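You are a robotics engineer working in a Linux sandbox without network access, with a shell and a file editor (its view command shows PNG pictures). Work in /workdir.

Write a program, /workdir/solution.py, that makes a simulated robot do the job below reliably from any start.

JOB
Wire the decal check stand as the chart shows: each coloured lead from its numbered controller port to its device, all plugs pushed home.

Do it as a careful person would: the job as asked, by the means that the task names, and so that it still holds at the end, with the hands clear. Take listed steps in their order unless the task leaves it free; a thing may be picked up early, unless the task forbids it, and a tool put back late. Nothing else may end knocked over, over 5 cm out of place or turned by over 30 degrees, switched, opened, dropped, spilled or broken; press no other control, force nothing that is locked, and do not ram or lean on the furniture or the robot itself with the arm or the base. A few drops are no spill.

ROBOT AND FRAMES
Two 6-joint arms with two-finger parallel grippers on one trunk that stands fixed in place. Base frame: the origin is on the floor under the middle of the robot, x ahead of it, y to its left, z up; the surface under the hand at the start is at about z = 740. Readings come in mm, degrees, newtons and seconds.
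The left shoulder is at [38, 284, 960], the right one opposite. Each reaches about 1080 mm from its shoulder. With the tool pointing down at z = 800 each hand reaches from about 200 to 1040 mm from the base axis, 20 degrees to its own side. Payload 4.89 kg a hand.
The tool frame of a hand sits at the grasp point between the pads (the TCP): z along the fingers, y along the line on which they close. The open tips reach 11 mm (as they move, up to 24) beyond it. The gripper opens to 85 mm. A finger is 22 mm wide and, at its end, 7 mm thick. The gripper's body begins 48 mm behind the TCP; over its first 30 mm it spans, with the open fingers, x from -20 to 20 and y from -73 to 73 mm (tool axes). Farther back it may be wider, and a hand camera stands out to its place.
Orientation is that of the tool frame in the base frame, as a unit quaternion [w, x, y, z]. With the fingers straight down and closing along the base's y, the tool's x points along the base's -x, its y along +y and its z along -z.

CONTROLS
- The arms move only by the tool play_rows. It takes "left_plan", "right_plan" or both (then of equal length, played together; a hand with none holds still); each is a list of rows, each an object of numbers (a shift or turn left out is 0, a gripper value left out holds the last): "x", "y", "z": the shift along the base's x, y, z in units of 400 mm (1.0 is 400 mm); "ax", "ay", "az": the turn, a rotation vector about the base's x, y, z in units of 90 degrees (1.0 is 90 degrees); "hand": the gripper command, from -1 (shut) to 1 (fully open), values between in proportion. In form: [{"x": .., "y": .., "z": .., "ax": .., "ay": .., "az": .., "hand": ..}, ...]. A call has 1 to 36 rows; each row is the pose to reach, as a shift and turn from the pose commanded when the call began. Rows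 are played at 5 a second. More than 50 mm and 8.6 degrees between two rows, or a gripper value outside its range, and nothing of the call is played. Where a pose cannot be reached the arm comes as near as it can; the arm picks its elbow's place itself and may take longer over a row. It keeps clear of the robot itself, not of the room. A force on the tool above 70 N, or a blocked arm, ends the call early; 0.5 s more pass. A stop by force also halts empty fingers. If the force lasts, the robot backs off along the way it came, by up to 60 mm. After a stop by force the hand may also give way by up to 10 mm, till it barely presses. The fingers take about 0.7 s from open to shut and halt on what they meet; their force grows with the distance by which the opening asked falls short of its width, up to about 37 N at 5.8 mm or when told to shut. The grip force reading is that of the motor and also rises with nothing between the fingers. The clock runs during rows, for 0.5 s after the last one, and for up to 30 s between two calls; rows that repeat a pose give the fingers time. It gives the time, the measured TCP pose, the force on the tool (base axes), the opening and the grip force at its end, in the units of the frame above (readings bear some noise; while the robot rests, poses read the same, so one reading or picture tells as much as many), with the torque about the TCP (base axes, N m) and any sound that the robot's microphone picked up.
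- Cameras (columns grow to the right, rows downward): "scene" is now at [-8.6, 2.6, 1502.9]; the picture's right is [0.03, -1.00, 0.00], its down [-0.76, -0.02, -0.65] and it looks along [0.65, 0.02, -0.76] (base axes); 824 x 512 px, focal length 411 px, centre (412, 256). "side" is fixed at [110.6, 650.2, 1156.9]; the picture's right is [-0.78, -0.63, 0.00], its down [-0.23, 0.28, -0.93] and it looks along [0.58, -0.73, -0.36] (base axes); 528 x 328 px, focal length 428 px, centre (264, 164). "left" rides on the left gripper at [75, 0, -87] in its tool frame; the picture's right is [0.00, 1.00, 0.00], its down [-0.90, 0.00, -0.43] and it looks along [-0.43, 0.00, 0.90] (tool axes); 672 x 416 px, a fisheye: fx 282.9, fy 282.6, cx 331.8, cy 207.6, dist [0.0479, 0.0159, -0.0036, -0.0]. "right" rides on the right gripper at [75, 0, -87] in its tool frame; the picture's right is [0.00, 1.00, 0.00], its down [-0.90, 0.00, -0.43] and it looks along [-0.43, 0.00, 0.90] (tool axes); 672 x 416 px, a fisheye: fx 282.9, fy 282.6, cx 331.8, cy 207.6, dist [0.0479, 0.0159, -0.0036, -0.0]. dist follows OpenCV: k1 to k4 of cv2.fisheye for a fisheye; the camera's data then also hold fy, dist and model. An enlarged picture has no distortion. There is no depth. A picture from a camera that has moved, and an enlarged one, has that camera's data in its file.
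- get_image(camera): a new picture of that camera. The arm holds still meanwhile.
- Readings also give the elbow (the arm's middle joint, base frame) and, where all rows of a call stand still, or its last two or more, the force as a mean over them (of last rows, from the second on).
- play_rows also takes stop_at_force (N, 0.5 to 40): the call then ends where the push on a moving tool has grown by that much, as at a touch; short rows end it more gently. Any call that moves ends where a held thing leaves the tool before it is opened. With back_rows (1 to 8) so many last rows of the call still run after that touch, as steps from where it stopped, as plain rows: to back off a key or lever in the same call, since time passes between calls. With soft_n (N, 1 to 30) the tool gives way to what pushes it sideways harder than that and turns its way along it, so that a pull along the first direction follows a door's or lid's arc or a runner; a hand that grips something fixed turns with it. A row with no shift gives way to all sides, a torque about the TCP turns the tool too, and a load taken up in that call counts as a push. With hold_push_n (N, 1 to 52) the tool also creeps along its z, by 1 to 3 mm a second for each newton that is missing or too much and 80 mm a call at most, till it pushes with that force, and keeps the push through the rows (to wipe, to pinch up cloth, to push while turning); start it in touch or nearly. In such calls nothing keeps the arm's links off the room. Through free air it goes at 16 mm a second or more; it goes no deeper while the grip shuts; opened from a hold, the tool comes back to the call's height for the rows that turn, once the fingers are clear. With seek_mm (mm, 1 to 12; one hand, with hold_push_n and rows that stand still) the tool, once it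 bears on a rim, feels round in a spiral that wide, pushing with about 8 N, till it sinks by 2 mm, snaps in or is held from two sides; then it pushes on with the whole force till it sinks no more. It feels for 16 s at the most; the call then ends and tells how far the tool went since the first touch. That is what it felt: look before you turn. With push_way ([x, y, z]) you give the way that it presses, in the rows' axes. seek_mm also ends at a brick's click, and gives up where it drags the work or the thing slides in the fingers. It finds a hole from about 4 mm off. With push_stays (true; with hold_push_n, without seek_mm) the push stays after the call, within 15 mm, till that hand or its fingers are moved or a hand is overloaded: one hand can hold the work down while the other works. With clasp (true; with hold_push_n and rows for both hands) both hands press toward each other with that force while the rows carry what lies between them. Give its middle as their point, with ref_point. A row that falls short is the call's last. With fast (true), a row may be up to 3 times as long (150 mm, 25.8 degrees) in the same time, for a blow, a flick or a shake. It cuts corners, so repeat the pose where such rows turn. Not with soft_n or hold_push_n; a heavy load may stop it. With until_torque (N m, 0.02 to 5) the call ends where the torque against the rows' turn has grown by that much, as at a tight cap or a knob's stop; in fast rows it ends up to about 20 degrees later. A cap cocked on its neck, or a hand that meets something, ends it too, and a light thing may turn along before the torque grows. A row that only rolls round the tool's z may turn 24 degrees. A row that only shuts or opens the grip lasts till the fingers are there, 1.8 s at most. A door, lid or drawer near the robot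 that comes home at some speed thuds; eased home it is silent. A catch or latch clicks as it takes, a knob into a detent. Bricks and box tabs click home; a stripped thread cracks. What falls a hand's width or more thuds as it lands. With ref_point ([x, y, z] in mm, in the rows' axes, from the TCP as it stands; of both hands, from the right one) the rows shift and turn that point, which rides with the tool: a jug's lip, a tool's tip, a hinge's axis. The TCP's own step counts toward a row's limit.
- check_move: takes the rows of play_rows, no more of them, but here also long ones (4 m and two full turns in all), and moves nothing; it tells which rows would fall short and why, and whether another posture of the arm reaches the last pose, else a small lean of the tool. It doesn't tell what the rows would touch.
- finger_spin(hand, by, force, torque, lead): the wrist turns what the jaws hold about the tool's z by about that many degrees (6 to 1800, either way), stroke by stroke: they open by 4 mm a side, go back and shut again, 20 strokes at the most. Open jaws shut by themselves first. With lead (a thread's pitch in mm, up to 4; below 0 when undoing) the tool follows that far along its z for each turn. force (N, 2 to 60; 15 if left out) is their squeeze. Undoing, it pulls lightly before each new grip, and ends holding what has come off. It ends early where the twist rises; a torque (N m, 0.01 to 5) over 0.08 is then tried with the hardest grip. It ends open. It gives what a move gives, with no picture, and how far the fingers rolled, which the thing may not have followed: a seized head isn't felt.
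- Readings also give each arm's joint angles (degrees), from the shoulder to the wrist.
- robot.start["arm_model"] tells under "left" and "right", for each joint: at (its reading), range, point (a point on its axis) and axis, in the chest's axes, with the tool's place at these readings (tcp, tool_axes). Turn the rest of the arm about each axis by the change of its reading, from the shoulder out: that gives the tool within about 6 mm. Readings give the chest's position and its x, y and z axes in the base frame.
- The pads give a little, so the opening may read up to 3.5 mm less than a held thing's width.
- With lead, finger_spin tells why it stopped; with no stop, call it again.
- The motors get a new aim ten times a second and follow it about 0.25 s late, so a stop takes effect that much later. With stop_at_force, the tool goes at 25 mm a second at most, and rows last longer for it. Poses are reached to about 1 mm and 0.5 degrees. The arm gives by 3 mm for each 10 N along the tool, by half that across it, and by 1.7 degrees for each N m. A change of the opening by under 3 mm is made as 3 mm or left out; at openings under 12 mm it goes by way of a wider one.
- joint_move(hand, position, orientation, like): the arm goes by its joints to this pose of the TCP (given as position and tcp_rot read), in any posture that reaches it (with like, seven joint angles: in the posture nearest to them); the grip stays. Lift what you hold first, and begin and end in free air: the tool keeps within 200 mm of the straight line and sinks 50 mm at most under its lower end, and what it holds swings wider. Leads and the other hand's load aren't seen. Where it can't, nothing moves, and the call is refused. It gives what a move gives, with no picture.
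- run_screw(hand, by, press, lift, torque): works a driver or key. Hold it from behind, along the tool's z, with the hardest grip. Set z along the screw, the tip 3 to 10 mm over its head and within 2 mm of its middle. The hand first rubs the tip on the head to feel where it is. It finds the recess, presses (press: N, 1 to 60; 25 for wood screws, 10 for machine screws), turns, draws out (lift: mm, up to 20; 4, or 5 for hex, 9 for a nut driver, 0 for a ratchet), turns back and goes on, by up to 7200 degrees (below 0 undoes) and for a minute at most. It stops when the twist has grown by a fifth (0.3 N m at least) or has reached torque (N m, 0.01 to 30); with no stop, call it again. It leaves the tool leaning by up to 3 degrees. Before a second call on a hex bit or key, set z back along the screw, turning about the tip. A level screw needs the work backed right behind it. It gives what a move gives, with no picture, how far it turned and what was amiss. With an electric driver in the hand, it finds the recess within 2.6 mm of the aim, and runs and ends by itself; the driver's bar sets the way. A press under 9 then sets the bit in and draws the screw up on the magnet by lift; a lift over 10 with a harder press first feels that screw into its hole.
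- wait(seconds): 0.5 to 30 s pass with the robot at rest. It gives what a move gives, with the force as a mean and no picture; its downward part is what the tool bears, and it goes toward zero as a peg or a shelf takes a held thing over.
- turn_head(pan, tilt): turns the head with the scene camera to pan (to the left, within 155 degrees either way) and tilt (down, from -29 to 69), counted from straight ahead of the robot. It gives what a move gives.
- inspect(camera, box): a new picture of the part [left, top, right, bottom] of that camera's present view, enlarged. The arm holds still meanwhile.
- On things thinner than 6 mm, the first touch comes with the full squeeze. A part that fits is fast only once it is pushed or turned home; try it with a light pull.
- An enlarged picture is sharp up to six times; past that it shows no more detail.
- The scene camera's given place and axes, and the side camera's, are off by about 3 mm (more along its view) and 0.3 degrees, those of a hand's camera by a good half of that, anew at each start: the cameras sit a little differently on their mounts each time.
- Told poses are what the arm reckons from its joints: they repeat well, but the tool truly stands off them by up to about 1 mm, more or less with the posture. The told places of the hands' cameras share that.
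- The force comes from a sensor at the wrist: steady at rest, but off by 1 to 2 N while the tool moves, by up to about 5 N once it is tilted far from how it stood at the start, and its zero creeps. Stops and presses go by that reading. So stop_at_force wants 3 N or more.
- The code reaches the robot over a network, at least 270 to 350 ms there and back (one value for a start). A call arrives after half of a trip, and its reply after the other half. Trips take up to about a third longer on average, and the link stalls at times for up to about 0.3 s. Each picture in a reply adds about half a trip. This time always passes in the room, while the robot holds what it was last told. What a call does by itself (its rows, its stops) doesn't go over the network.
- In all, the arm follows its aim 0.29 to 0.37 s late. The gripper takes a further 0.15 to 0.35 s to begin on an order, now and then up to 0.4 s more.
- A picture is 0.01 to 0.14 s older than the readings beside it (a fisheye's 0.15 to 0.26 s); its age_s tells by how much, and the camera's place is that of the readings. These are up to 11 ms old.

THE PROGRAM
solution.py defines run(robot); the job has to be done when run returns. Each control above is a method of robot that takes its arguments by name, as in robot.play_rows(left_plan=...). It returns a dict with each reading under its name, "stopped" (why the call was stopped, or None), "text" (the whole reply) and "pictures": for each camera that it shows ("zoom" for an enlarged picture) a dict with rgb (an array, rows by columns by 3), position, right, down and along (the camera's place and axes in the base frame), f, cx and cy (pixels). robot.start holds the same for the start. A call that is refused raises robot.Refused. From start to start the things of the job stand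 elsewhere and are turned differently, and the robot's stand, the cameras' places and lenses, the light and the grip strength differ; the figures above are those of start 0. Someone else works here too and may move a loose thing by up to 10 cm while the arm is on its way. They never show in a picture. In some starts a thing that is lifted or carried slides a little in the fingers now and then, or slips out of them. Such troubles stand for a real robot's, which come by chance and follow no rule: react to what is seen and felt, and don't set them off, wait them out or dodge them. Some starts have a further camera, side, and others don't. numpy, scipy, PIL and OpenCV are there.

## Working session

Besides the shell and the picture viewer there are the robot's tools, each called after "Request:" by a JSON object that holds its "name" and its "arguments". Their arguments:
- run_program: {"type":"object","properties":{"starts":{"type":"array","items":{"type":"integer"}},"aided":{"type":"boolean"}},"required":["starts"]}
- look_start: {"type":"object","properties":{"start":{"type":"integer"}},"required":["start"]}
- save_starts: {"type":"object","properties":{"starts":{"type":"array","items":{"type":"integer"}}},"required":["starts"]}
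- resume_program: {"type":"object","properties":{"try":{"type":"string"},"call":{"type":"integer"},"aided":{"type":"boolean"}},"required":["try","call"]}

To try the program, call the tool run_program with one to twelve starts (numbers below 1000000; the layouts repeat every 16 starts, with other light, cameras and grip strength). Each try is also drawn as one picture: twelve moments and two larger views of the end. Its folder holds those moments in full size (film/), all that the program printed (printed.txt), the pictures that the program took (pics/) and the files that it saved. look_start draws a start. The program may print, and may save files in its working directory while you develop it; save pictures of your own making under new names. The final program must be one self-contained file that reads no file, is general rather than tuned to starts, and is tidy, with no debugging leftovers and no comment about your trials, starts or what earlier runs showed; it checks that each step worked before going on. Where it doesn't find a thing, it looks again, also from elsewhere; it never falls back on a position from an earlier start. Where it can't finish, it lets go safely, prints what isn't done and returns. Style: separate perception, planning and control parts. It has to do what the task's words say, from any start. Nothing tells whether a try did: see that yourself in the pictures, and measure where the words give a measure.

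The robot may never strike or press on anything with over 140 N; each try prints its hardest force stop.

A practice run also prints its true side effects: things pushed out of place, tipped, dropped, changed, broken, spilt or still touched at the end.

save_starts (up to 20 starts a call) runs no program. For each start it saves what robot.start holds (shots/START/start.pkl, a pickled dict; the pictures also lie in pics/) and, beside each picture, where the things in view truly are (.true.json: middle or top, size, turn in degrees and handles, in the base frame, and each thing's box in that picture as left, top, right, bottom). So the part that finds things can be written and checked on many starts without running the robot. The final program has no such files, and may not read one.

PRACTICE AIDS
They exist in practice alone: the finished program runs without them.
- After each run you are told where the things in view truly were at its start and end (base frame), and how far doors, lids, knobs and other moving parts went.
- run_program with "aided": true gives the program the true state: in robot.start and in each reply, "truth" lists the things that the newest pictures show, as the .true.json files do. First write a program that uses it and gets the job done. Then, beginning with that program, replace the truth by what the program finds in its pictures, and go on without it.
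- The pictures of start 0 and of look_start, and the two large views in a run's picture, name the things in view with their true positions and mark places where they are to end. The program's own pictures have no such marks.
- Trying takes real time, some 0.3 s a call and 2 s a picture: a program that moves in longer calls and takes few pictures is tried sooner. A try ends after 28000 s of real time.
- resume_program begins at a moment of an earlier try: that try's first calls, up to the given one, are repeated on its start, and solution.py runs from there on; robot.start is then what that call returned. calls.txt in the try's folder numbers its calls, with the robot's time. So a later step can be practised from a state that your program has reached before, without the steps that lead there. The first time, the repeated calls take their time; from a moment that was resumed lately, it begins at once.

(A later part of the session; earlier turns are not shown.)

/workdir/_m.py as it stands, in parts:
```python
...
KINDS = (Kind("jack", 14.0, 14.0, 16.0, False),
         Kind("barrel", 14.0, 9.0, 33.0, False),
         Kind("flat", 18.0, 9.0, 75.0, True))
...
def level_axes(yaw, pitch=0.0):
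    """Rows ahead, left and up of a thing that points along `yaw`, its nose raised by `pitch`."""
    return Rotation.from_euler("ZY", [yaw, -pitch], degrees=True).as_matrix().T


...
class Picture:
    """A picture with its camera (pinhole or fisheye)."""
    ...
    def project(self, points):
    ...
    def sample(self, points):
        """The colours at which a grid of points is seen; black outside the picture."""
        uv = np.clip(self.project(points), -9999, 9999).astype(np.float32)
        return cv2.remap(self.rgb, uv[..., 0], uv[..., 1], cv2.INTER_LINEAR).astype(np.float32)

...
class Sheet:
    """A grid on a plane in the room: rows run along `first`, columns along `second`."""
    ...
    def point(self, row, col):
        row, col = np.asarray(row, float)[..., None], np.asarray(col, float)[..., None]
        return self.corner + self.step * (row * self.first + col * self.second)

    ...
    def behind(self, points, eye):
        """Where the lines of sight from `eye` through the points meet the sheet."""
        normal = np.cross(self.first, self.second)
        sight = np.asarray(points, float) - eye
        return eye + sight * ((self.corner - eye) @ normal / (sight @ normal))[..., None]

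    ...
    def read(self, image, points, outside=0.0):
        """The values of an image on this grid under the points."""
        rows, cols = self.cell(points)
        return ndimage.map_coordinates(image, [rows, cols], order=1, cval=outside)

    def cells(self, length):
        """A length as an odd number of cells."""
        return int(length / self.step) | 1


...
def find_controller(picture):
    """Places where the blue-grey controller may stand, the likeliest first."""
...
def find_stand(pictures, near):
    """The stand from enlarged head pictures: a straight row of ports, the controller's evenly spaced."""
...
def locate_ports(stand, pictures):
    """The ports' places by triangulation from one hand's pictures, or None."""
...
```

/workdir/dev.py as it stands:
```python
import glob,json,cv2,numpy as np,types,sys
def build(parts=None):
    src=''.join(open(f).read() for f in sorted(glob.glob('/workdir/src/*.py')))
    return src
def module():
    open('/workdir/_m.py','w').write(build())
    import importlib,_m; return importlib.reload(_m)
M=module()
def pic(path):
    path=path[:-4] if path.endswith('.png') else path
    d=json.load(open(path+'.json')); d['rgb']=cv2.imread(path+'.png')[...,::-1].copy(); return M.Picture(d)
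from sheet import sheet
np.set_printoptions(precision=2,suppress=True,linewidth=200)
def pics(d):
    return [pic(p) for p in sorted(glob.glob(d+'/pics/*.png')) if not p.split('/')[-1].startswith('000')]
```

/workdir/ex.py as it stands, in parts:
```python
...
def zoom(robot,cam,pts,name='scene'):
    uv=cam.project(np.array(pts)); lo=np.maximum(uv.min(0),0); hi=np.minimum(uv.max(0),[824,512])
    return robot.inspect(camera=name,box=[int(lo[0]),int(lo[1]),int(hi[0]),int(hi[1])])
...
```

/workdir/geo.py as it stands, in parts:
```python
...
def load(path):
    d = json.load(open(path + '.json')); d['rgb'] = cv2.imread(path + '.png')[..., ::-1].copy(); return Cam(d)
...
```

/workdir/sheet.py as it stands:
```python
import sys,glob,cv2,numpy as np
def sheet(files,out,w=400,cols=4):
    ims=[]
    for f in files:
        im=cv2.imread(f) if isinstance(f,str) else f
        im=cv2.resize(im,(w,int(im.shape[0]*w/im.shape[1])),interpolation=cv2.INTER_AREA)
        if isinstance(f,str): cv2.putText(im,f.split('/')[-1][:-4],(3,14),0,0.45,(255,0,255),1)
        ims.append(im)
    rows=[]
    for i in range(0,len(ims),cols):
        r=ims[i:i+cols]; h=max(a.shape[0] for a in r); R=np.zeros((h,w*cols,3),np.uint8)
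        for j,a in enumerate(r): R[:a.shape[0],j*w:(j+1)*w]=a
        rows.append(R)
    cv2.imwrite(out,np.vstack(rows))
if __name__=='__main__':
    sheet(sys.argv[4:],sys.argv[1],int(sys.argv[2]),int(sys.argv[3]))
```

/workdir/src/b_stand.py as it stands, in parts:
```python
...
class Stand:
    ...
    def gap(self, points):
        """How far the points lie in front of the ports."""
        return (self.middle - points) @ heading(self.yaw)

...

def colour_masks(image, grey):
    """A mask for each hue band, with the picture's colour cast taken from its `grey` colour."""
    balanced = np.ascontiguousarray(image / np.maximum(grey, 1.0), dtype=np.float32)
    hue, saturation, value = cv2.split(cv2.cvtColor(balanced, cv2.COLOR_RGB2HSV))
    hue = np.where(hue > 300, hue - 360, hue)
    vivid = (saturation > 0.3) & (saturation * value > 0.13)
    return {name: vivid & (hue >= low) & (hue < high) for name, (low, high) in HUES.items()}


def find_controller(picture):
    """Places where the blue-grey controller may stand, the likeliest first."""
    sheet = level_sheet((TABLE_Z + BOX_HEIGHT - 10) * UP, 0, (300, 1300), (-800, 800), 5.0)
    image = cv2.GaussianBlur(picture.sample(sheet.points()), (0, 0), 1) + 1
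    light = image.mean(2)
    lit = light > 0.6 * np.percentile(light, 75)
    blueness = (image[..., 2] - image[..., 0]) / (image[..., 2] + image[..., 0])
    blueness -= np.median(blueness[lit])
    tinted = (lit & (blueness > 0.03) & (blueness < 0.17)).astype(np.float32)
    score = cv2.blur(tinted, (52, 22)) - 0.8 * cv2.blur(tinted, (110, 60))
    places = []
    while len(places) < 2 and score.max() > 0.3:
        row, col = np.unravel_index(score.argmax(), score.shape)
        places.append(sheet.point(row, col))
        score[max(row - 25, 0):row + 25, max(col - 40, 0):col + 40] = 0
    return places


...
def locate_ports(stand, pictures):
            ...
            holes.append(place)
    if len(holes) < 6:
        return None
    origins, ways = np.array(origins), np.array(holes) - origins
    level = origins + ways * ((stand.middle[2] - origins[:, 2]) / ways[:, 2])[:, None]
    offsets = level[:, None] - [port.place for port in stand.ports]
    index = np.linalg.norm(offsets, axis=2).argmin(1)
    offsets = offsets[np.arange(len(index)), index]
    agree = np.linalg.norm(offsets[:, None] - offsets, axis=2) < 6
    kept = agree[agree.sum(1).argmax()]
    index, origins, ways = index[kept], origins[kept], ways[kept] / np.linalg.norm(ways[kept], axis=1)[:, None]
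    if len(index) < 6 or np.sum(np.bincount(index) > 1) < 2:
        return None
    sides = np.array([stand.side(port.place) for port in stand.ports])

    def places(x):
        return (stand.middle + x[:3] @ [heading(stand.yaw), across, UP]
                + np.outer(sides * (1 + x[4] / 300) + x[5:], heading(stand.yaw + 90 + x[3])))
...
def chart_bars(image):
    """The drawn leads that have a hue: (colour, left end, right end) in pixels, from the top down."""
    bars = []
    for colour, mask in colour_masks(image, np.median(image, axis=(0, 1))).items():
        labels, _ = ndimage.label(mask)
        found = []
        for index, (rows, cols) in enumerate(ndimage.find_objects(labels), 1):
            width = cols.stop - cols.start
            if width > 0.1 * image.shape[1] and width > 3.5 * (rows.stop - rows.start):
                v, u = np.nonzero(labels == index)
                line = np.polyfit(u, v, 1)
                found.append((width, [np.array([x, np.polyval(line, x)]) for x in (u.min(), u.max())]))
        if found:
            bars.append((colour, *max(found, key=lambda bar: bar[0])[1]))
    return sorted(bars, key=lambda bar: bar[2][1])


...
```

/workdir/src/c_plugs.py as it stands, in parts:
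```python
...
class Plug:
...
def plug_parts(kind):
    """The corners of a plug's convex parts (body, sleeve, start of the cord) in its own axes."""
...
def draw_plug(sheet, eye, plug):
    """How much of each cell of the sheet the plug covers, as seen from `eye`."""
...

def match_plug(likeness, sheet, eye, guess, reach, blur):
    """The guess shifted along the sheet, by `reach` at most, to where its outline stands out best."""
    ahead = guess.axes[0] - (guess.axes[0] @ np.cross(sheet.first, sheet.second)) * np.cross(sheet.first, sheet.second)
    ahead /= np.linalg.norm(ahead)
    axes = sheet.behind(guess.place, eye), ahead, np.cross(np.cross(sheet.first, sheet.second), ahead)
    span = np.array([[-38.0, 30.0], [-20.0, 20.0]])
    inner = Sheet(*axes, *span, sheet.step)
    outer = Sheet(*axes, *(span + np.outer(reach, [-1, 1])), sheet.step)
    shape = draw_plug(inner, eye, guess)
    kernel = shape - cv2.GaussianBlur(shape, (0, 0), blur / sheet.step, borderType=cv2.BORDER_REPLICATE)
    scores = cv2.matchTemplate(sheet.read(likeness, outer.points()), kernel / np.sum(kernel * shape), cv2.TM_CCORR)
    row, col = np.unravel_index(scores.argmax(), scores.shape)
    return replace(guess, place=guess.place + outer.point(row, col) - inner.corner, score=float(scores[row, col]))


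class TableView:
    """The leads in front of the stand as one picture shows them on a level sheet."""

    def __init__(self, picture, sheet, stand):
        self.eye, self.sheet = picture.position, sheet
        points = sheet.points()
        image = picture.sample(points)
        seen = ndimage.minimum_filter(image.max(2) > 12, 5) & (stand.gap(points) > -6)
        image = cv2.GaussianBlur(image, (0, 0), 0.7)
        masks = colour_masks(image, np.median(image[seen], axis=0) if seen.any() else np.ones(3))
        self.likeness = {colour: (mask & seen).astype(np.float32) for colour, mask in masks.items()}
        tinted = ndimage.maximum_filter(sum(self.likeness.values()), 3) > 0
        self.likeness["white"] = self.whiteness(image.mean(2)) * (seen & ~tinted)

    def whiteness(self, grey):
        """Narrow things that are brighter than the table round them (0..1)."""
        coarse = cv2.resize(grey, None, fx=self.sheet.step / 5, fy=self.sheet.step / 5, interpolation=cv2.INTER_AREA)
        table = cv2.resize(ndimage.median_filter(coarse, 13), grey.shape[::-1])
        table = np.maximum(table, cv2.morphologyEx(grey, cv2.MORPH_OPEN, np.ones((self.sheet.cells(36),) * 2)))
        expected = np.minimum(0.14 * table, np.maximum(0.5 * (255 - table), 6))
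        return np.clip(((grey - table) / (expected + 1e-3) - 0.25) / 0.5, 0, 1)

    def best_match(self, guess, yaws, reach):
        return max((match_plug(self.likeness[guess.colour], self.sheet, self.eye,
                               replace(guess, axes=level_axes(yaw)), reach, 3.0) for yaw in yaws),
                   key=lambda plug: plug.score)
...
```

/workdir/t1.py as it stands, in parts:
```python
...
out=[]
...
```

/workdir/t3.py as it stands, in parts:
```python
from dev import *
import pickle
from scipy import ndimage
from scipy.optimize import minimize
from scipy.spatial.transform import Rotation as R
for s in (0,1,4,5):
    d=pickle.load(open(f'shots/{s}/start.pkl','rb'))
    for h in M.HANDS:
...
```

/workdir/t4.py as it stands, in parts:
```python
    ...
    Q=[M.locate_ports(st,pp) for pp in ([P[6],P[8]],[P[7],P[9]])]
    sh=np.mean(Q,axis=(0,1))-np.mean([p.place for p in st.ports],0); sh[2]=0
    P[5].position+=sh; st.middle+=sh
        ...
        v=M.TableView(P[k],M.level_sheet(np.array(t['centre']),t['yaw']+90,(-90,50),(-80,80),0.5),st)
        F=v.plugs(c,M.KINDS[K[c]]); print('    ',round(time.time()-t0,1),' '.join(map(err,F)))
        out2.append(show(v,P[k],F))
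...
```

View /workdir/v/a.png

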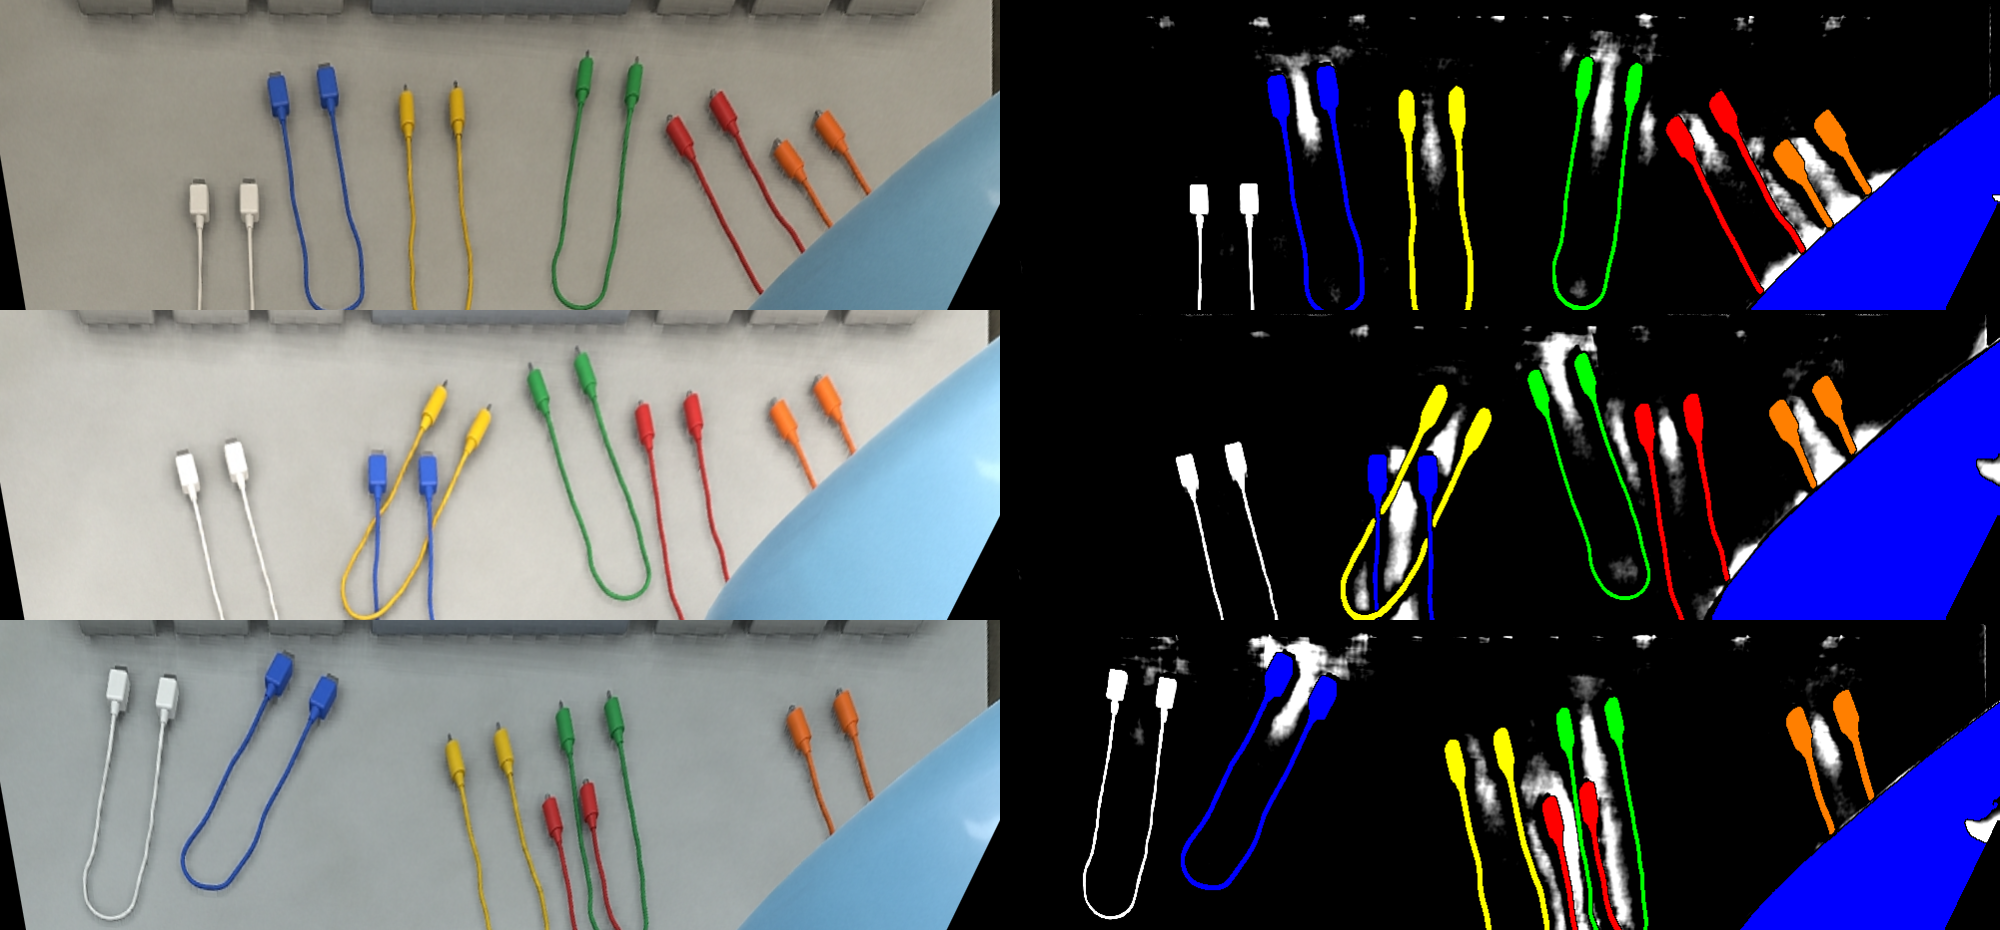

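```bash
cd /workdir && python3 - <<'E'
s=open('src/b_stand.py').read()
old=s[s.index("def colour_masks"):s.index("def find_controller")]
new='''def colour_likeness(image, grey):
    """For each hue band how surely a pixel has it (0..1); the colour cast is taken from `grey`."""
    balanced = np.ascontiguousarray(image / np.maximum(grey, 1.0), dtype=np.float32)
    hue, saturation, value = cv2.split(cv2.cvtColor(balanced, cv2.COLOR_RGB2HSV))
    hue = np.where(hue > 300, hue - 360, hue)
    vivid = np.clip((saturation - 0.22) / 0.32, 0, 1) * (saturation * value > 0.1)
    return {name: vivid * ((hue >= low) & (hue < high)) for name, (low, high) in HUES.items()}


'''
s=s.replace(old,new).replace('''    for colour, mask in colour_masks(image, np.median(image, axis=(0, 1))).items():
        labels, _ = ndimage.label(mask)''','''    for colour, likeness in colour_likeness(image, np.median(image, axis=(0, 1))).items():
        labels, _ = ndimage.label(likeness > 0.25)''')
open('src/b_stand.py','w').write(s)
s=open('src/c_plugs.py').read()
old=s[s.index("def match_plug"):]
new='''def match_plug(likeness, sheet, eye, guess, reach, blur):
    """The guess shifted along the sheet, by `reach` (ahead, aside) at most, to where it fits best."""
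    normal = np.cross(sheet.first, sheet.second)
    aside = np.cross(normal, guess.axes[0])
    aside /= np.linalg.norm(aside)
    frame = sheet.behind(guess.place, eye), np.cross(aside, normal), aside
    span = np.array([[-40.0, 30.0], [-20.0, 20.0]])
    inner = Sheet(*frame, *span, sheet.step)
    outer = Sheet(*frame, *(span + np.outer(reach, [-1, 1])), sheet.step)
    shape = draw_plug(inner, eye, guess)
    outline = shape - cv2.GaussianBlur(shape, (0, 0), blur / sheet.step, borderType=cv2.BORDER_REPLICATE)
    patch = sheet.read(likeness, outer.points())
    scores = (cv2.matchTemplate(patch, outline / np.sum(outline * shape), cv2.TM_CCORR)
              * cv2.matchTemplate(patch, shape / shape.sum(), cv2.TM_CCORR))
    row, col = np.unravel_index(scores.argmax(), scores.shape)
    return replace(guess, place=guess.place + outer.point(row, col) - inner.corner, score=float(scores[row, col]))


class TableView:
    """The leads in front of the stand as one picture shows them on a level sheet."""

    def __init__(self, picture, sheet, stand):
        self.eye, self.sheet = picture.position, sheet
        points = sheet.points()
        image = picture.sample(points)
        seen = ndimage.minimum_filter(image.max(2) > 12, 5) & (stand.gap(points) > -6)
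        image = cv2.GaussianBlur(image, (0, 0), 0.6)
        self.likeness = colour_likeness(image, np.median(image[seen], axis=0) if seen.any() else np.ones(3))
        for likeness in self.likeness.values():
            likeness *= seen & (self.wide(likeness) < 0.1)
        tinted = ndimage.maximum_filter(sum(self.likeness.values()), 3) > 0.2
        self.likeness["white"] = self.whiteness(image.mean(2)) * (seen & ~tinted)
        self.leads = np.minimum(sum(self.likeness.values()), 1)

    def wide(self, image):
        """The image without the bright things that are as narrow as plugs."""
        return cv2.morphologyEx(image, cv2.MORPH_OPEN, np.ones((self.sheet.cells(36),) * 2))

    def whiteness(self, grey):
        """Narrow things that are brighter than the table round them (0..1)."""
        coarse = cv2.resize(grey, None, fx=self.sheet.step / 6, fy=self.sheet.step / 6, interpolation=cv2.INTER_AREA)
        table = cv2.resize(ndimage.percentile_filter(coarse, 75, 15), grey.shape[::-1])
        table = np.maximum(table, self.wide(grey))
        expected = np.minimum(0.14 * table, np.maximum(0.6 * (255 - table), 6))
        return np.clip(((grey - table) / (expected + 1e-3) - 0.25) / 0.5, 0, 1)

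    def match(self, guess, turns, reach):
        """The best fit near a guess; another lead's cord may lie on a part of the plug."""
        return max((match_plug(self.evidence(guess.colour), self.sheet, self.eye,
                               replace(guess, axes=level_axes(guess.yaw + turn)), reach, 3.0) for turn in turns),
                   key=lambda plug: plug.score)

    @lru_cache(maxsize=6)
    def evidence(self, colour):
        return 0.7 * self.likeness[colour] + 0.3 * self.leads

    def plugs(self, colour, kind):
        """The plugs of one colour, the clearest first."""
        size = self.sheet.cells(11)
        filled = cv2.GaussianBlur(cv2.blur(self.likeness[colour], (size, size)), (0, 0), 2.5 / self.sheet.step)
        found = []
        for _ in range(5):
            row, col = np.unravel_index(filled.argmax(), filled.shape)
            if filled[row, col] < 0.45:
                break
            cv2.circle(filled, (int(col), int(row)), self.sheet.cells(8), 0, -1)
            rough = self.match(Plug(colour, kind, self.sheet.point(row, col), level_axes(0)), range(0, 360, 15), (16, 5))
            plug = self.match(rough, [way + turn for way in (0, 180) for turn in range(-12, 13, 3)], (8, 3))
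            if plug.score > 0.3 and all(np.linalg.norm(plug.place - other.place) > 11 for other in found):
                found.append(plug)
                filled[ndimage.maximum_filter(draw_plug(self.sheet, self.eye, plug) > 0, 5)] = 0
        return sorted(found, key=lambda plug: -plug.score)
'''
open('src/c_plugs.py','w').write(s.replace(old,new))
s=open('t4.py').read()
s=s.replace("    sh=np.mean(Q,","    print([q is not None for q in Q]);Q=[q for q in Q if q is not None]\n    sh=np.mean(Q,").replace("print('    ',","print('  ',end=' ');print('',")
open('t4.py','w').write(s)
E
python3 t4.py
```

```text
[True, True]
start1 [ 4.48 -5.9   0.  ] 1.5 y 0.83(0,1,-1) y 0.81(1,1,2) g 0.66(0,1,-1) g 0.66(0,1,-1) o 0.82(2,4,-2) o 0.79(2,2,-2) r 0.81 r 0.80 b 0.80(-0,-0,1) b 0.78(0,-0,1) w 0.32(2,-0,3) w 0.31(1,-0,3)
    0.7 w 0.60(-1,1,0) w 0.45(-1,2,0)
    0.7 o 0.87(-1,1,1) o 0.83(-1,1,-2)
[True, True]
start12 [ -3.51 -14.03   0.  ] 1.3 y 0.79(0,-1,-1) y 0.75(-1,-2,1) g 0.61(-0,-2,-1) g 0.58(-1,-1,-1) o 0.87(-2,-2,0) o 0.80(-3,-2,-1) r 0.81 r 0.80 b 0.80(0,-1,2) b 0.76(-0,-1,1) w 0.42(3,1,3) w 0.40(2,2,3)
    0.3 w 0.71(-1,-2,0) w 0.62(-1,-2,0)
    0.7 o 0.92(-1,-0,0) o 0.84(-1,-1,-1)
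[True, True]
start13 [ 3.93 -7.72  0.  ] 1.4 y 0.79(2,-0,-0) y 0.78(2,-1,-0) g 0.56(2,-1,-1) g 0.52(1,-1,-1) o 0.82(3,-1,-1) o 0.82(3,-0,-1) r 0.77 r 0.74 b 0.76(2,-3,0) b 0.75(1,-2,0) w 0.54(0,-3,-2) w 0.54(1,-3,-2)
    0.4 w 0.71(0,1,1) w 0.54(-1,-0,-2)
    0.6 o 0.86(1,-3,-1) o 0.85(1,-1,-1)
[True, True]
start14 [-6.   2.2  0. ] 1.4 y 0.79(-1,1,1) y 0.79(-1,0,1) g 0.66(0,1,0) g 0.65(-1,1,0) o 0.86(-1,-1,-0) o 0.86(-2,-1,-0) r 0.79 b 0.79(0,3,0) b 0.79(0,3,0) w 0.50(3,2,0) w 0.49(3,3,-1)
    0.3 w 0.60(-2,1,-1) w 0.57(-1,2,0)
    0.6 o 0.92(-1,1,-0) o 0.90(-2,0,-0)
[True, True]
start2 [8.28 0.27 0.  ] 1.7 y 0.87(1,-2,-1) y 0.85(3,-1,-1) g 0.70(3,-0,-2) g 0.69(1,-0,1) o 0.81(1,-3,-3) o 0.79(2,-3,0) r 0.83 r 0.78 b 0.82(1,-1,-1) b 0.77(2,-1,-1) w 0.54(2,-1,-1) w 0.51(2,-1,-1)
    0.4 w 0.66(0,0,-1) w 0.54(-0,-0,-1)
    0.5 o 0.90(0,-1,0) o 0.87(1,-0,0)
[False, True]
start4 [-2.31 -2.78  0.  ] 1.5 y 0.91(-1,-1,0) y 0.84(0,-1,2) g 0.71(-0,-0,-2) g 0.69(0,-1,-2) o 0.84(0,0,-1) o 0.84(0,1,-1) r 0.82 r 0.75 b 0.79(-0,-1,-3) b 0.77(-0,-1,1) w 0.34(1,-2,0) w 0.33(1,-1,0)
    0.4 w 0.57(-3,0,0) w 0.34(-2,-2,-3)
    0.6 o 0.90(-0,-1,-1) o 0.88(-0,-0,-1)
[True, True]
start5 [-8.95 -7.84  0.  ] 1.5 y 0.83(-2,1,2) y 0.81(-2,1,-2) g 0.67(-4,-1,1) g 0.63(-3,-1,1) o 0.86(-5,0,1) o 0.83(-5,1,1) r 0.82 r 0.81 b 0.81(-1,-1,1) b 0.80(-0,-1,1) w 0.58(-1,-0,1)
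    0.7 w 0.70(-3,1,1) w 0.35(-3,0,1)
    0.6 o 0.89(-2,-1,1) o 0.85(-2,-2,1)
[True, True]
start8 [2.36 2.73 0.  ] 1.4 y 0.79(0,1,-1) y 0.79(-1,1,1) g 0.62(-1,1,1) g 0.54(-1,1,-1) o 0.81(-0,-1,-2) o 0.77(0,-1,1) r 0.82 r 0.80 b 0.77(-2,0,2) b 0.77(-0,0,-1) w 0.43(-2,1,2) w 0.43(-2,1,2)
    0.6 w 0.72(-3,1,-1) w 0.66(-2,1,2)
    0.7 o 0.88(-1,-0,1) o 0.87(-1,0,1)
[True, True]
start9 [-4.4  -2.96  0.  ] 1.2 y 0.88(1,-1,0) y 0.87(1,-1,0) g 0.69(1,-1,0) g 0.68(1,-1,-1) o 0.84(-1,-1,-1) o 0.81(0,-1,-1) r 0.83 r 0.82 b 0.83(1,-0,2) b 0.81(2,1,2) w 0.40(2,0,2) w 0.37(2,1,-1)
    0.3 w 0.66(2,-1,-1) w 0.51(2,-2,-1)
    0.4 o 0.88(-0,-2,-1) o 0.86(-1,-3,-1)
```

```bash
cd /workdir && sed -i 's/plug.score > 0.3 and/plug.score > 0.1 and/' src/c_plugs.py && python3 t4.py | grep -oE "^start[0-9]+|[a-z] 0\.[0-3][0-9](\([^)]*\))?" | tr '\n' ' '; python3 - <<'E'
import sys
from dev import *
d='runs/006_start4'; P=pics(d); st=M.find_stand(P[1:4],M.find_controller(P[0])[0])
def tr(f,e,a):
    if f.f_code.co_name=='locate_ports':
        if e=='return': print({k:v for k,v in f.f_locals.items() if k in('offsets','kept','miss')})
        return tr
sys.settrace(tr); M.locate_ports(st,[P[6],P[8]])
E
```

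```text
start1 y 0.18(-139,22,8) y 0.17(106,-12,-172) o 0.22(-24,7,1) o 0.16(77,-11,-173) o 0.15(70,2,169) r 0.17 w 0.32(2,-0,3) w 0.31(1,-0,3) start12 y 0.18(193,-46,175) y 0.14(-155,-9,-23) y 0.12(173,58,157) o 0.29(-29,0,2) o 0.23(85,8,174) b 0.17(-88,-655,-26) b 0.11(222,159,44) start13 y 0.21(98,10,174) y 0.14(192,77,156) y 0.11(170,-130,-138) o 0.20(-24,0,-1) o 0.15(22,-6,179) start14 y 0.25(-29,-3,-2) y 0.25(-28,-2,-2) y 0.16(99,6,175) r 0.27 b 0.14(-95,592,171) start2 y 0.21(-34,-1,-1) g 0.10(206,42,166) o 0.16(58,-1,-174) o 0.15(53,0,-174) r 0.14 r 0.13 r 0.13 b 0.10(193,-22,-172) start4 y 0.15(179,67,156) y 0.14(183,-83,-171) o 0.19(-26,9,5) o 0.15(-136,33,11) o 0.12(200,-23,-175) r 0.21 b 0.20(-94,-621,-29) w 0.34(1,-2,0) w 0.33(1,-1,0) w 0.34(-2,-2,-3) start5 y 0.18(164,69,-178) o 0.16(200,-43,-167) o 0.14(198,75,157) b 0.12(-27,-9,-5) w 0.21(-1,-0,1) w 0.35(-3,0,1) start8 y 0.24(-28,-0,-1) y 0.17(154,2,179) y 0.17(105,-16,-169) o 0.18(178,-23,-173) o 0.16(153,10,175) o 0.15(-84,-10,-5) b 0.16(-103,603,149) start9 o 0.16(193,32,170) o 0.15(195,-45,-166) b 0.15(32,-298,-157) b 0.13(-84,-289,-142) w 0.37(2,1,-1) {'offsets': array([[ -6.26,   2.56,   0.  ],
       [ -6.38,  -0.99,   0.  ],
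       [ -6.48,  -4.15,   0.  ],
       [ -6.45,   6.2 ,   0.  ],
       [ -6.89,  -8.51,   0.  ],
       [ -6.38,   1.35,   0.  ],
       [ -6.62,  -5.54,   0.  ],
       [ -6.07,   4.13,   0.  ],
       [ -6.55,  -1.31,   0.  ],
       [ -6.45,   0.02,   0.  ],
       [ -6.72,  -2.57,   0.  ],
       [ -6.18,   2.75,   0.  ],
       [ 29.36, -21.42,   0.  ]]), 'kept': array([ True,  True,  True, False, False,  True,  True,  True,  True,  True,  True,  True, False])}
```

View /workdir/v/b.png

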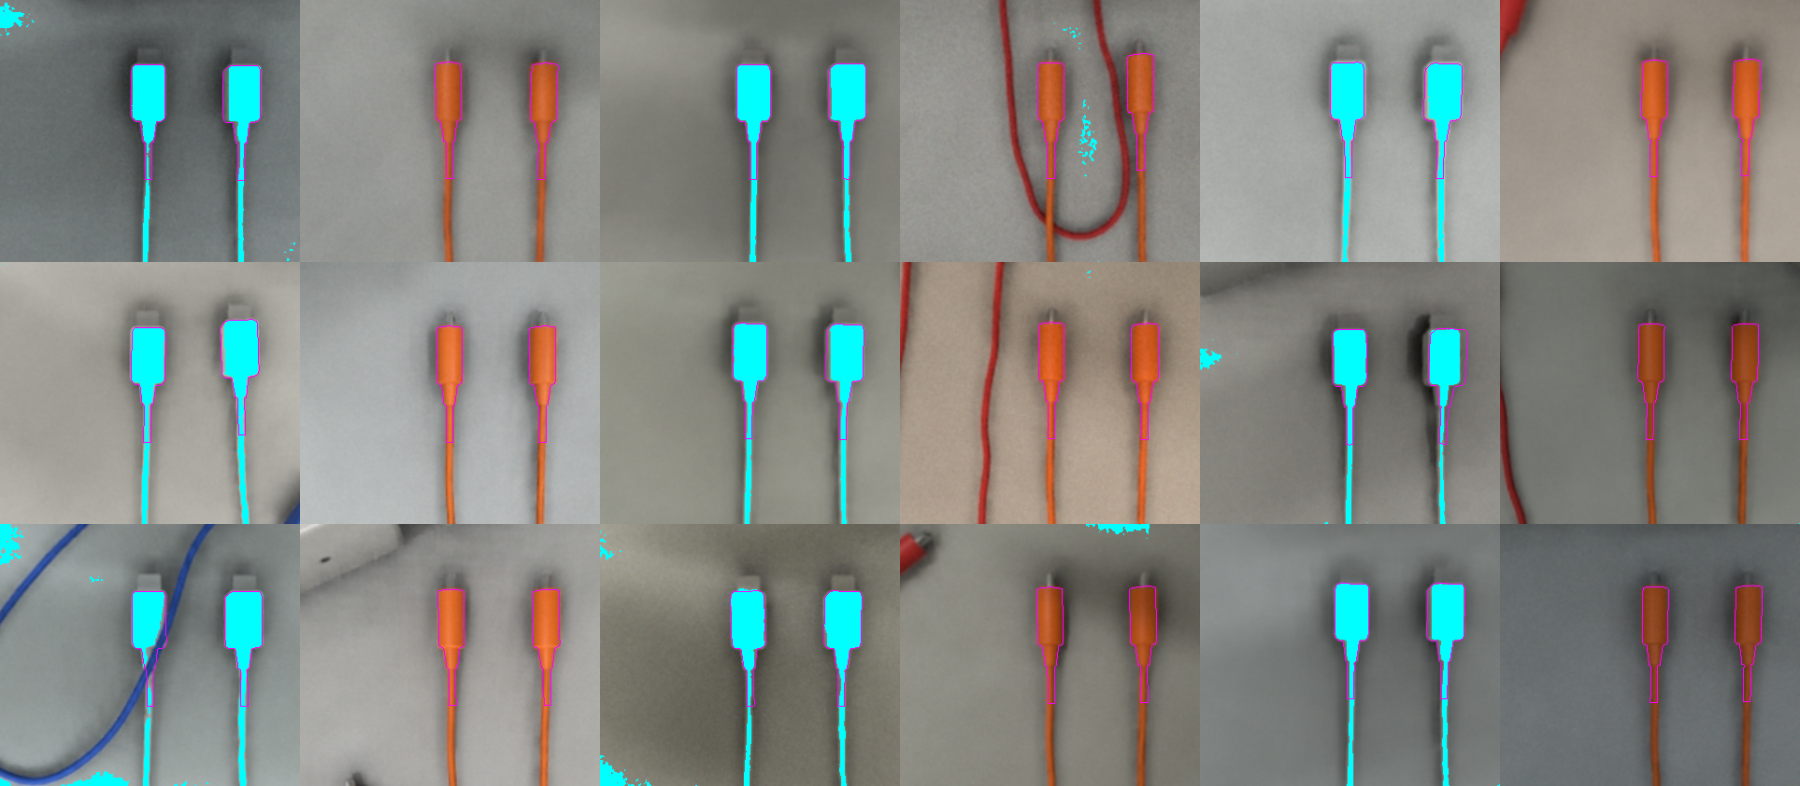

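```bash
cd /workdir && python3 - <<'E'
s=open('src/b_stand.py').read()
s=s.replace('''    agree = np.linalg.norm(offsets[:, None] - offsets, axis=2) < 6
''','''    apart = np.abs((offsets[:, None] - offsets) @ level_axes(stand.yaw).T)
    agree = (apart[..., 0] < 5) & (apart[..., 1] < 14)
''')
s+='''

# ---------------------------------------------------------------------------- perception: the hand cameras

def finger_edges():
    """Points on the outline of the wide open fingers, and the ways outward from them, in tool axes."""
    edges = (((9.5, 43.5, 10.1), (9.5, 48.0, 10.1), (0.6, 0, 0.8), 10),
             ((5, 42.5, 11), (-5, 42.5, 11), (0, -1, 0), 10),
             ((-11, 42.5, 3), (-11, 42.5, -18), (0, -1, 0), 14))
    points = np.vstack([np.linspace(start, stop, count) for start, stop, _, count in edges])
    ways = np.vstack([np.tile(way, (count, 1)) for _, _, way, count in edges])
    return np.vstack([points, points * [1, -1, 1]]), np.vstack([ways, ways * [1, -1, 1]])


def camera_error(views):
    """How far a hand's camera sits from its told place (tool axes), by where it sees the fingers.

    `views` holds (picture, tool position, tool rotation).
    """
    points, ways = finger_edges()
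    greys = [np.log(cv2.GaussianBlur(picture.rgb.mean(2), (0, 0), 0.8) + 60) for picture, _, _ in views]

    def contrast(errors):
        total = 0.0
        for (picture, position, rotation), grey in zip(views, greys):
            outside, inside = (
                ndimage.map_coordinates(grey, picture.project(
                    position + (points + side * ways - errors[:, None]) @ rotation.as_matrix().T).T[::-1], order=1)
                for side in (0.4, -0.4))
            total = total + np.minimum(outside - inside, 0.5).mean(0)
        return total

    best = np.zeros(3)
    for reach, step in ((6.0, 0.5), (0.7, 0.1)):
        line = np.arange(-reach, reach + step / 2, step)
        errors = best + np.stack(np.meshgrid(line, line, line), -1).reshape(-1, 3)
        best = errors[contrast(errors).argmax()]
    return best
'''
open('src/b_stand.py','w').write(s)

s=open('src/c_plugs.py').read()
s=s.replace("plug.score > 0.1 and","plug.score > 0.15 and")
s=s.replace('''        self.leads = np.minimum(sum(self.likeness.values()), 1)
''','''        self.leads = np.minimum(sum(self.likeness.values()), 1)
''')
s=s.replace('''        return max((match_plug(self.evidence(guess.colour), self.sheet, self.eye,
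                               replace(guess, axes=level_axes(guess.yaw + turn)), reach, 3.0) for turn in turns),
                   key=lambda plug: plug.score)

    @lru_cache(maxsize=6)
    def evidence(self, colour):
        return 0.7 * self.likeness[colour] + 0.3 * self.leads
''','''        evidence = 0.7 * self.likeness[guess.colour] + 0.3 * self.leads
        return max((match_plug(evidence, self.sheet, self.eye, replace(guess, axes=level_axes(guess.yaw + turn)),
                               reach, 3.0) for turn in turns), key=lambda plug: plug.score)
''')
s+='''
    def clutter(self, plug):
        """What lies near a plug, on a sheet in its own axes: (sheet, beside it, on it, thick things)."""
        sheet = Sheet(plug.place, plug.axes[0], plug.axes[1], (-60, 40), (-35, 35), 0.5)
        points = sheet.points()
        outline = draw_plug(sheet, self.eye, plug) > 0.5
        leads = self.sheet.read(self.leads, points) > 0.6
        others = leads & (self.sheet.read(self.likeness[plug.colour], points) < 0.3)
        beside = ndimage.binary_opening(
            others | (leads & ~ndimage.maximum_filter(outline, sheet.cells(5))), np.ones((3, 3)))
        over = beside & ndimage.minimum_filter(outline, sheet.cells(3))
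        thick = ndimage.distance_transform_edt(beside) * sheet.step > 4.8
        return sheet, beside, over, beside & ndimage.maximum_filter(thick, sheet.cells(10))


def find_held_plug(picture, guess):
    """The plug between the fingers; it may have slid or tipped in their plane."""
    sheet = Sheet(guess.place, guess.axes[0], guess.axes[1], (-56, 46), (-24, 24), 0.25)
    image = cv2.GaussianBlur(picture.sample(sheet.points()), (0, 0), 0.8)
    if guess.colour == "white":
        grey = image.mean(2)
        likeness = np.clip(1 + 2 * np.log((grey + 1) / np.percentile(grey + 1, 98)), 0, 1)
    else:
        likeness = colour_likeness(image, np.percentile(image, 70, axis=(0, 1)))[guess.colour]
    sight = (guess.place - picture.position) / np.linalg.norm(guess.place - picture.position)

    def fit(depth, pitch):
        turn = Rotation.from_rotvec(-pitch * guess.axes[1], degrees=True)
        plug = replace(guess, place=guess.place + depth * sight, axes=turn.apply(guess.axes))
        plug = match_plug(likeness, sheet, picture.position, plug, (14, 2), 0.8)
        doubt = 0.0004 * np.sum((plug.place - guess.place) ** 2) + 0.0001 * pitch ** 2
        return plug.score * (1 - doubt), depth, pitch, plug

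    _, depth, pitch, plug = max((fit(d, p) for d in range(-8, 9, 4) for p in range(-30, 31, 6)), key=lambda f: f[0])
    return max((fit(depth + d, pitch + p) for d in range(-3, 4) for p in (-4.5, -3, -1.5, 0, 1.5, 3, 4.5)),
               key=lambda f: f[0])[3]
'''
open('src/c_plugs.py','w').write(s)
E
cat > t5.py <<'E'
from dev import *
import time
from scipy.spatial.transform import Rotation as R
a=np.radians(25.5); A=np.array([[0,1,0],[-np.cos(a),0,-np.sin(a)],[-np.sin(a),0,np.cos(a)]])
f=sorted(glob.glob('runs/005_start0/pics/*zoom.png')); out=[]
for i in (0,1,2,3,7,8,9,15,16,17,23):
    P=pic(f[i]); Rt=P.axes.T@A; tcp=P.position-Rt@[75,0,-87]
    c,k=('green',0) if i<8 else ('blue',2) if i<16 else ('orange',1)
    g=M.Plug(c,M.KINDS[k],tcp+Rt@[0,0,19.5]+[3,0,0],M.level_axes(0))
    t=time.time(); p=M.find_held_plug(P,g)
    print(i,c,p.place-g.place,round(np.degrees(np.arcsin(p.axes[0,2])),1),round(p.score,2),p.tip-g.tip,round(time.time()-t,2))
    im=P.rgb[...,::-1].copy()
    for part in M.plug_parts(p.kind): cv2.polylines(im,[cv2.convexHull(P.project(p.place+part@p.axes).astype(np.int32))],1,(255,0,255),1)
    out.append(im[:550,170:550])
sheet([out[i] for i in (0,5,8)],'v/a.png',380,4)
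E
python3 t5.py
```

```text
0 green [ 1.95  2.   -7.6 ] -24.0 0.24 [ -0.56   2.   -19.4 ] 0.74
1 green [-7.46  2.08  6.51] -4.5 0.18 [-7.55  2.08  4.24] 0.73
2 green [ 2.17  1.98 -7.63] -24.0 0.23 [ -0.34   1.98 -19.43] 0.77
3 green [-3.01  2.05  7.37] -24.0 0.2 [-5.52  2.05 -4.42] 0.77
7 green [-6.62  2.04  7.68] -13.5 0.18 [-7.42  2.04  0.91] 0.75
8 blue [ 3.91 -1.49 -2.08] 1.5 0.78 [ 3.9  -1.49 -1.45] 0.77
9 blue [ 5.31 -1.27 -4.42] 0.0 0.73 [ 5.31 -1.27 -4.42] 0.77
15 blue [ 5.54 -1.23 -4.19] 1.5 0.63 [ 5.53 -1.23 -3.57] 0.77
16 orange [ 1.71  1.95 -7.59] -24.0 0.27 [ -0.36   1.95 -17.35] 0.74
17 orange [ 1.72  1.96 -8.08] -27.0 0.24 [ -0.9    1.96 -18.97] 0.72
23 orange [ 1.34  1.95 -7.72] -25.5 0.25 [ -1.     1.95 -18.05] 0.71
```

```bash
cd /workdir && python3 - <<'E'
s=open('t5.py').read()
s=s.replace("for i in (0,1,2,3,7","""import pickle
d=pickle.load(open('shots/0/start.pkl','rb')); E={};T={}
for h in M.HANDS:
    q=d[h+'_tcp_rot']; Rt=R.from_quat(q[1:]+q[:1]); P=M.Picture(d['pictures'][h]); t=time.time()
    E[h]=M.camera_error([(P,np.array(d[h+'_position']),Rt)]); T[h]=Rt.inv().apply(P.position-d[h+'_position']); print(E[h],T[h],time.time()-t)
for i in (0,1,2,3,7""").replace("tcp=P.position-Rt@[75,0,-87]","h='left' if 8<=i<16 else 'right'; tcp=P.position-Rt@T[h]; P.position=P.position+Rt@E[h]")
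open('t5.py','w').write(s)
E
python3 t5.py
```

```text
[-0.3  0.6  0.7] [ 75.6    0.95 -87.3 ] 0.35770130157470703
[-2.3 -2.8  2.5] [ 74.8   0.1 -86.5] 0.27520132064819336
0 green [ 4.8   0.4  -4.85] 6.0 0.61 [ 4.64  0.4  -1.82] 0.74
1 green [ 9.07  0.38 -7.98] -3.0 0.43 [ 9.04  0.38 -9.49] 0.75
2 green [ 6.22  0.42 -6.26] 7.5 0.62 [ 5.97  0.42 -2.47] 0.74
3 green [ 8.67  0.43 -8.12] -3.0 0.46 [ 8.63  0.43 -9.64] 0.74
7 green [12.36  0.69 -7.7 ] -12.0 0.39 [ 11.72   0.69 -13.73] 0.75
8 blue [ 4.36  0.21 -3.46] 3.0 0.79 [ 4.33  0.21 -2.2 ] 0.75
9 blue [ 5.93  0.13 -5.87] 1.5 0.72 [ 5.93  0.13 -5.24] 0.77
15 blue [ 5.52  0.19 -4.87] 3.0 0.64 [ 5.49  0.19 -3.62] 0.76
16 orange [ 0.72  0.27 -0.69] 1.5 0.64 [ 0.71  0.27 -0.06] 0.74
17 orange [ 3.14  0.34 -3.68] 1.5 0.65 [ 3.13  0.34 -3.05] 0.75
23 orange [ 3.56  0.33 -3.51] 6.0 0.64 [ 3.42  0.33 -1.01] 0.75
```

```bash
cd /workdir && python3 - <<'E'
s=open('src/c_plugs.py').read()
old=s[s.index("    sight = (guess.place - picture.position) /"):]
new='''    tipped = (Rotation.from_rotvec(-pitch * guess.axes[1], degrees=True) for pitch in np.arange(-30, 31, 1.5))
    return max((match_plug(likeness, sheet, picture.position, replace(guess, axes=turn.apply(guess.axes)), (14, 2), 0.8)
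                for turn in tipped), key=lambda plug: plug.score)
'''
open('src/c_plugs.py','w').write(s.replace(old,new))
E
python3 t5.py; grep -n "tool_rot\|GR\|grasp" runs/005_start0/solution.py | tail -8 | cut -c1-200
```

```text
[-0.3  0.6  0.7] [ 75.6    0.95 -87.3 ] 0.3617241382598877
[-2.3 -2.8  2.5] [ 74.8   0.1 -86.5] 0.2816507816314697
0 green [-0.25  0.25  0.  ] 0.0 0.5 [-0.25  0.25  0.  ] 0.3
1 green [4.   0.75 0.  ] -19.5 0.29 [ 2.34  0.75 -9.68] 0.3
2 green [0.   0.25 0.  ] -1.5 0.5 [-0.01  0.25 -0.76] 0.3
3 green [4.  0.5 0. ] -21.0 0.32 [  2.07   0.5  -10.39] 0.3
7 green [4.5 0.5 0. ] -18.0 0.29 [ 3.08  0.5  -8.96] 0.3
8 blue [1.   0.25 0.  ] -1.5 0.63 [ 0.99  0.25 -0.63] 0.31
9 blue [0.75 0.5  0.  ] -7.5 0.47 [ 0.54  0.5  -3.13] 0.31
15 blue [0.75 0.5  0.  ] -4.5 0.42 [ 0.68  0.5  -1.88] 0.31
16 orange [-0.25  0.25  0.  ] 1.5 0.62 [-0.26  0.25  0.63] 0.3
17 orange [-0.25  0.25  0.  ] -3.0 0.61 [-0.28  0.25 -1.26] 0.3
23 orange [0.   0.25 0.  ] 1.5 0.62 [-0.01  0.25  0.63] 0.3
9:def tool_rot(yaw=0, pitch=0):
37:    print(tag, r['time'], r[h+'_position'], r[h+'_contact_force'], r[h+'_torque'], r[h+'_gripper_width'], r[h+'_grasp_force'], extra)
44:        R=tool_rot(yaw,P); a=np.array([np.cos(np.radians(yaw)),np.sin(np.radians(yaw)),0])
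55:        R=tool_rot(0,P); tgt=np.array(port)-R.apply(inhand)
```

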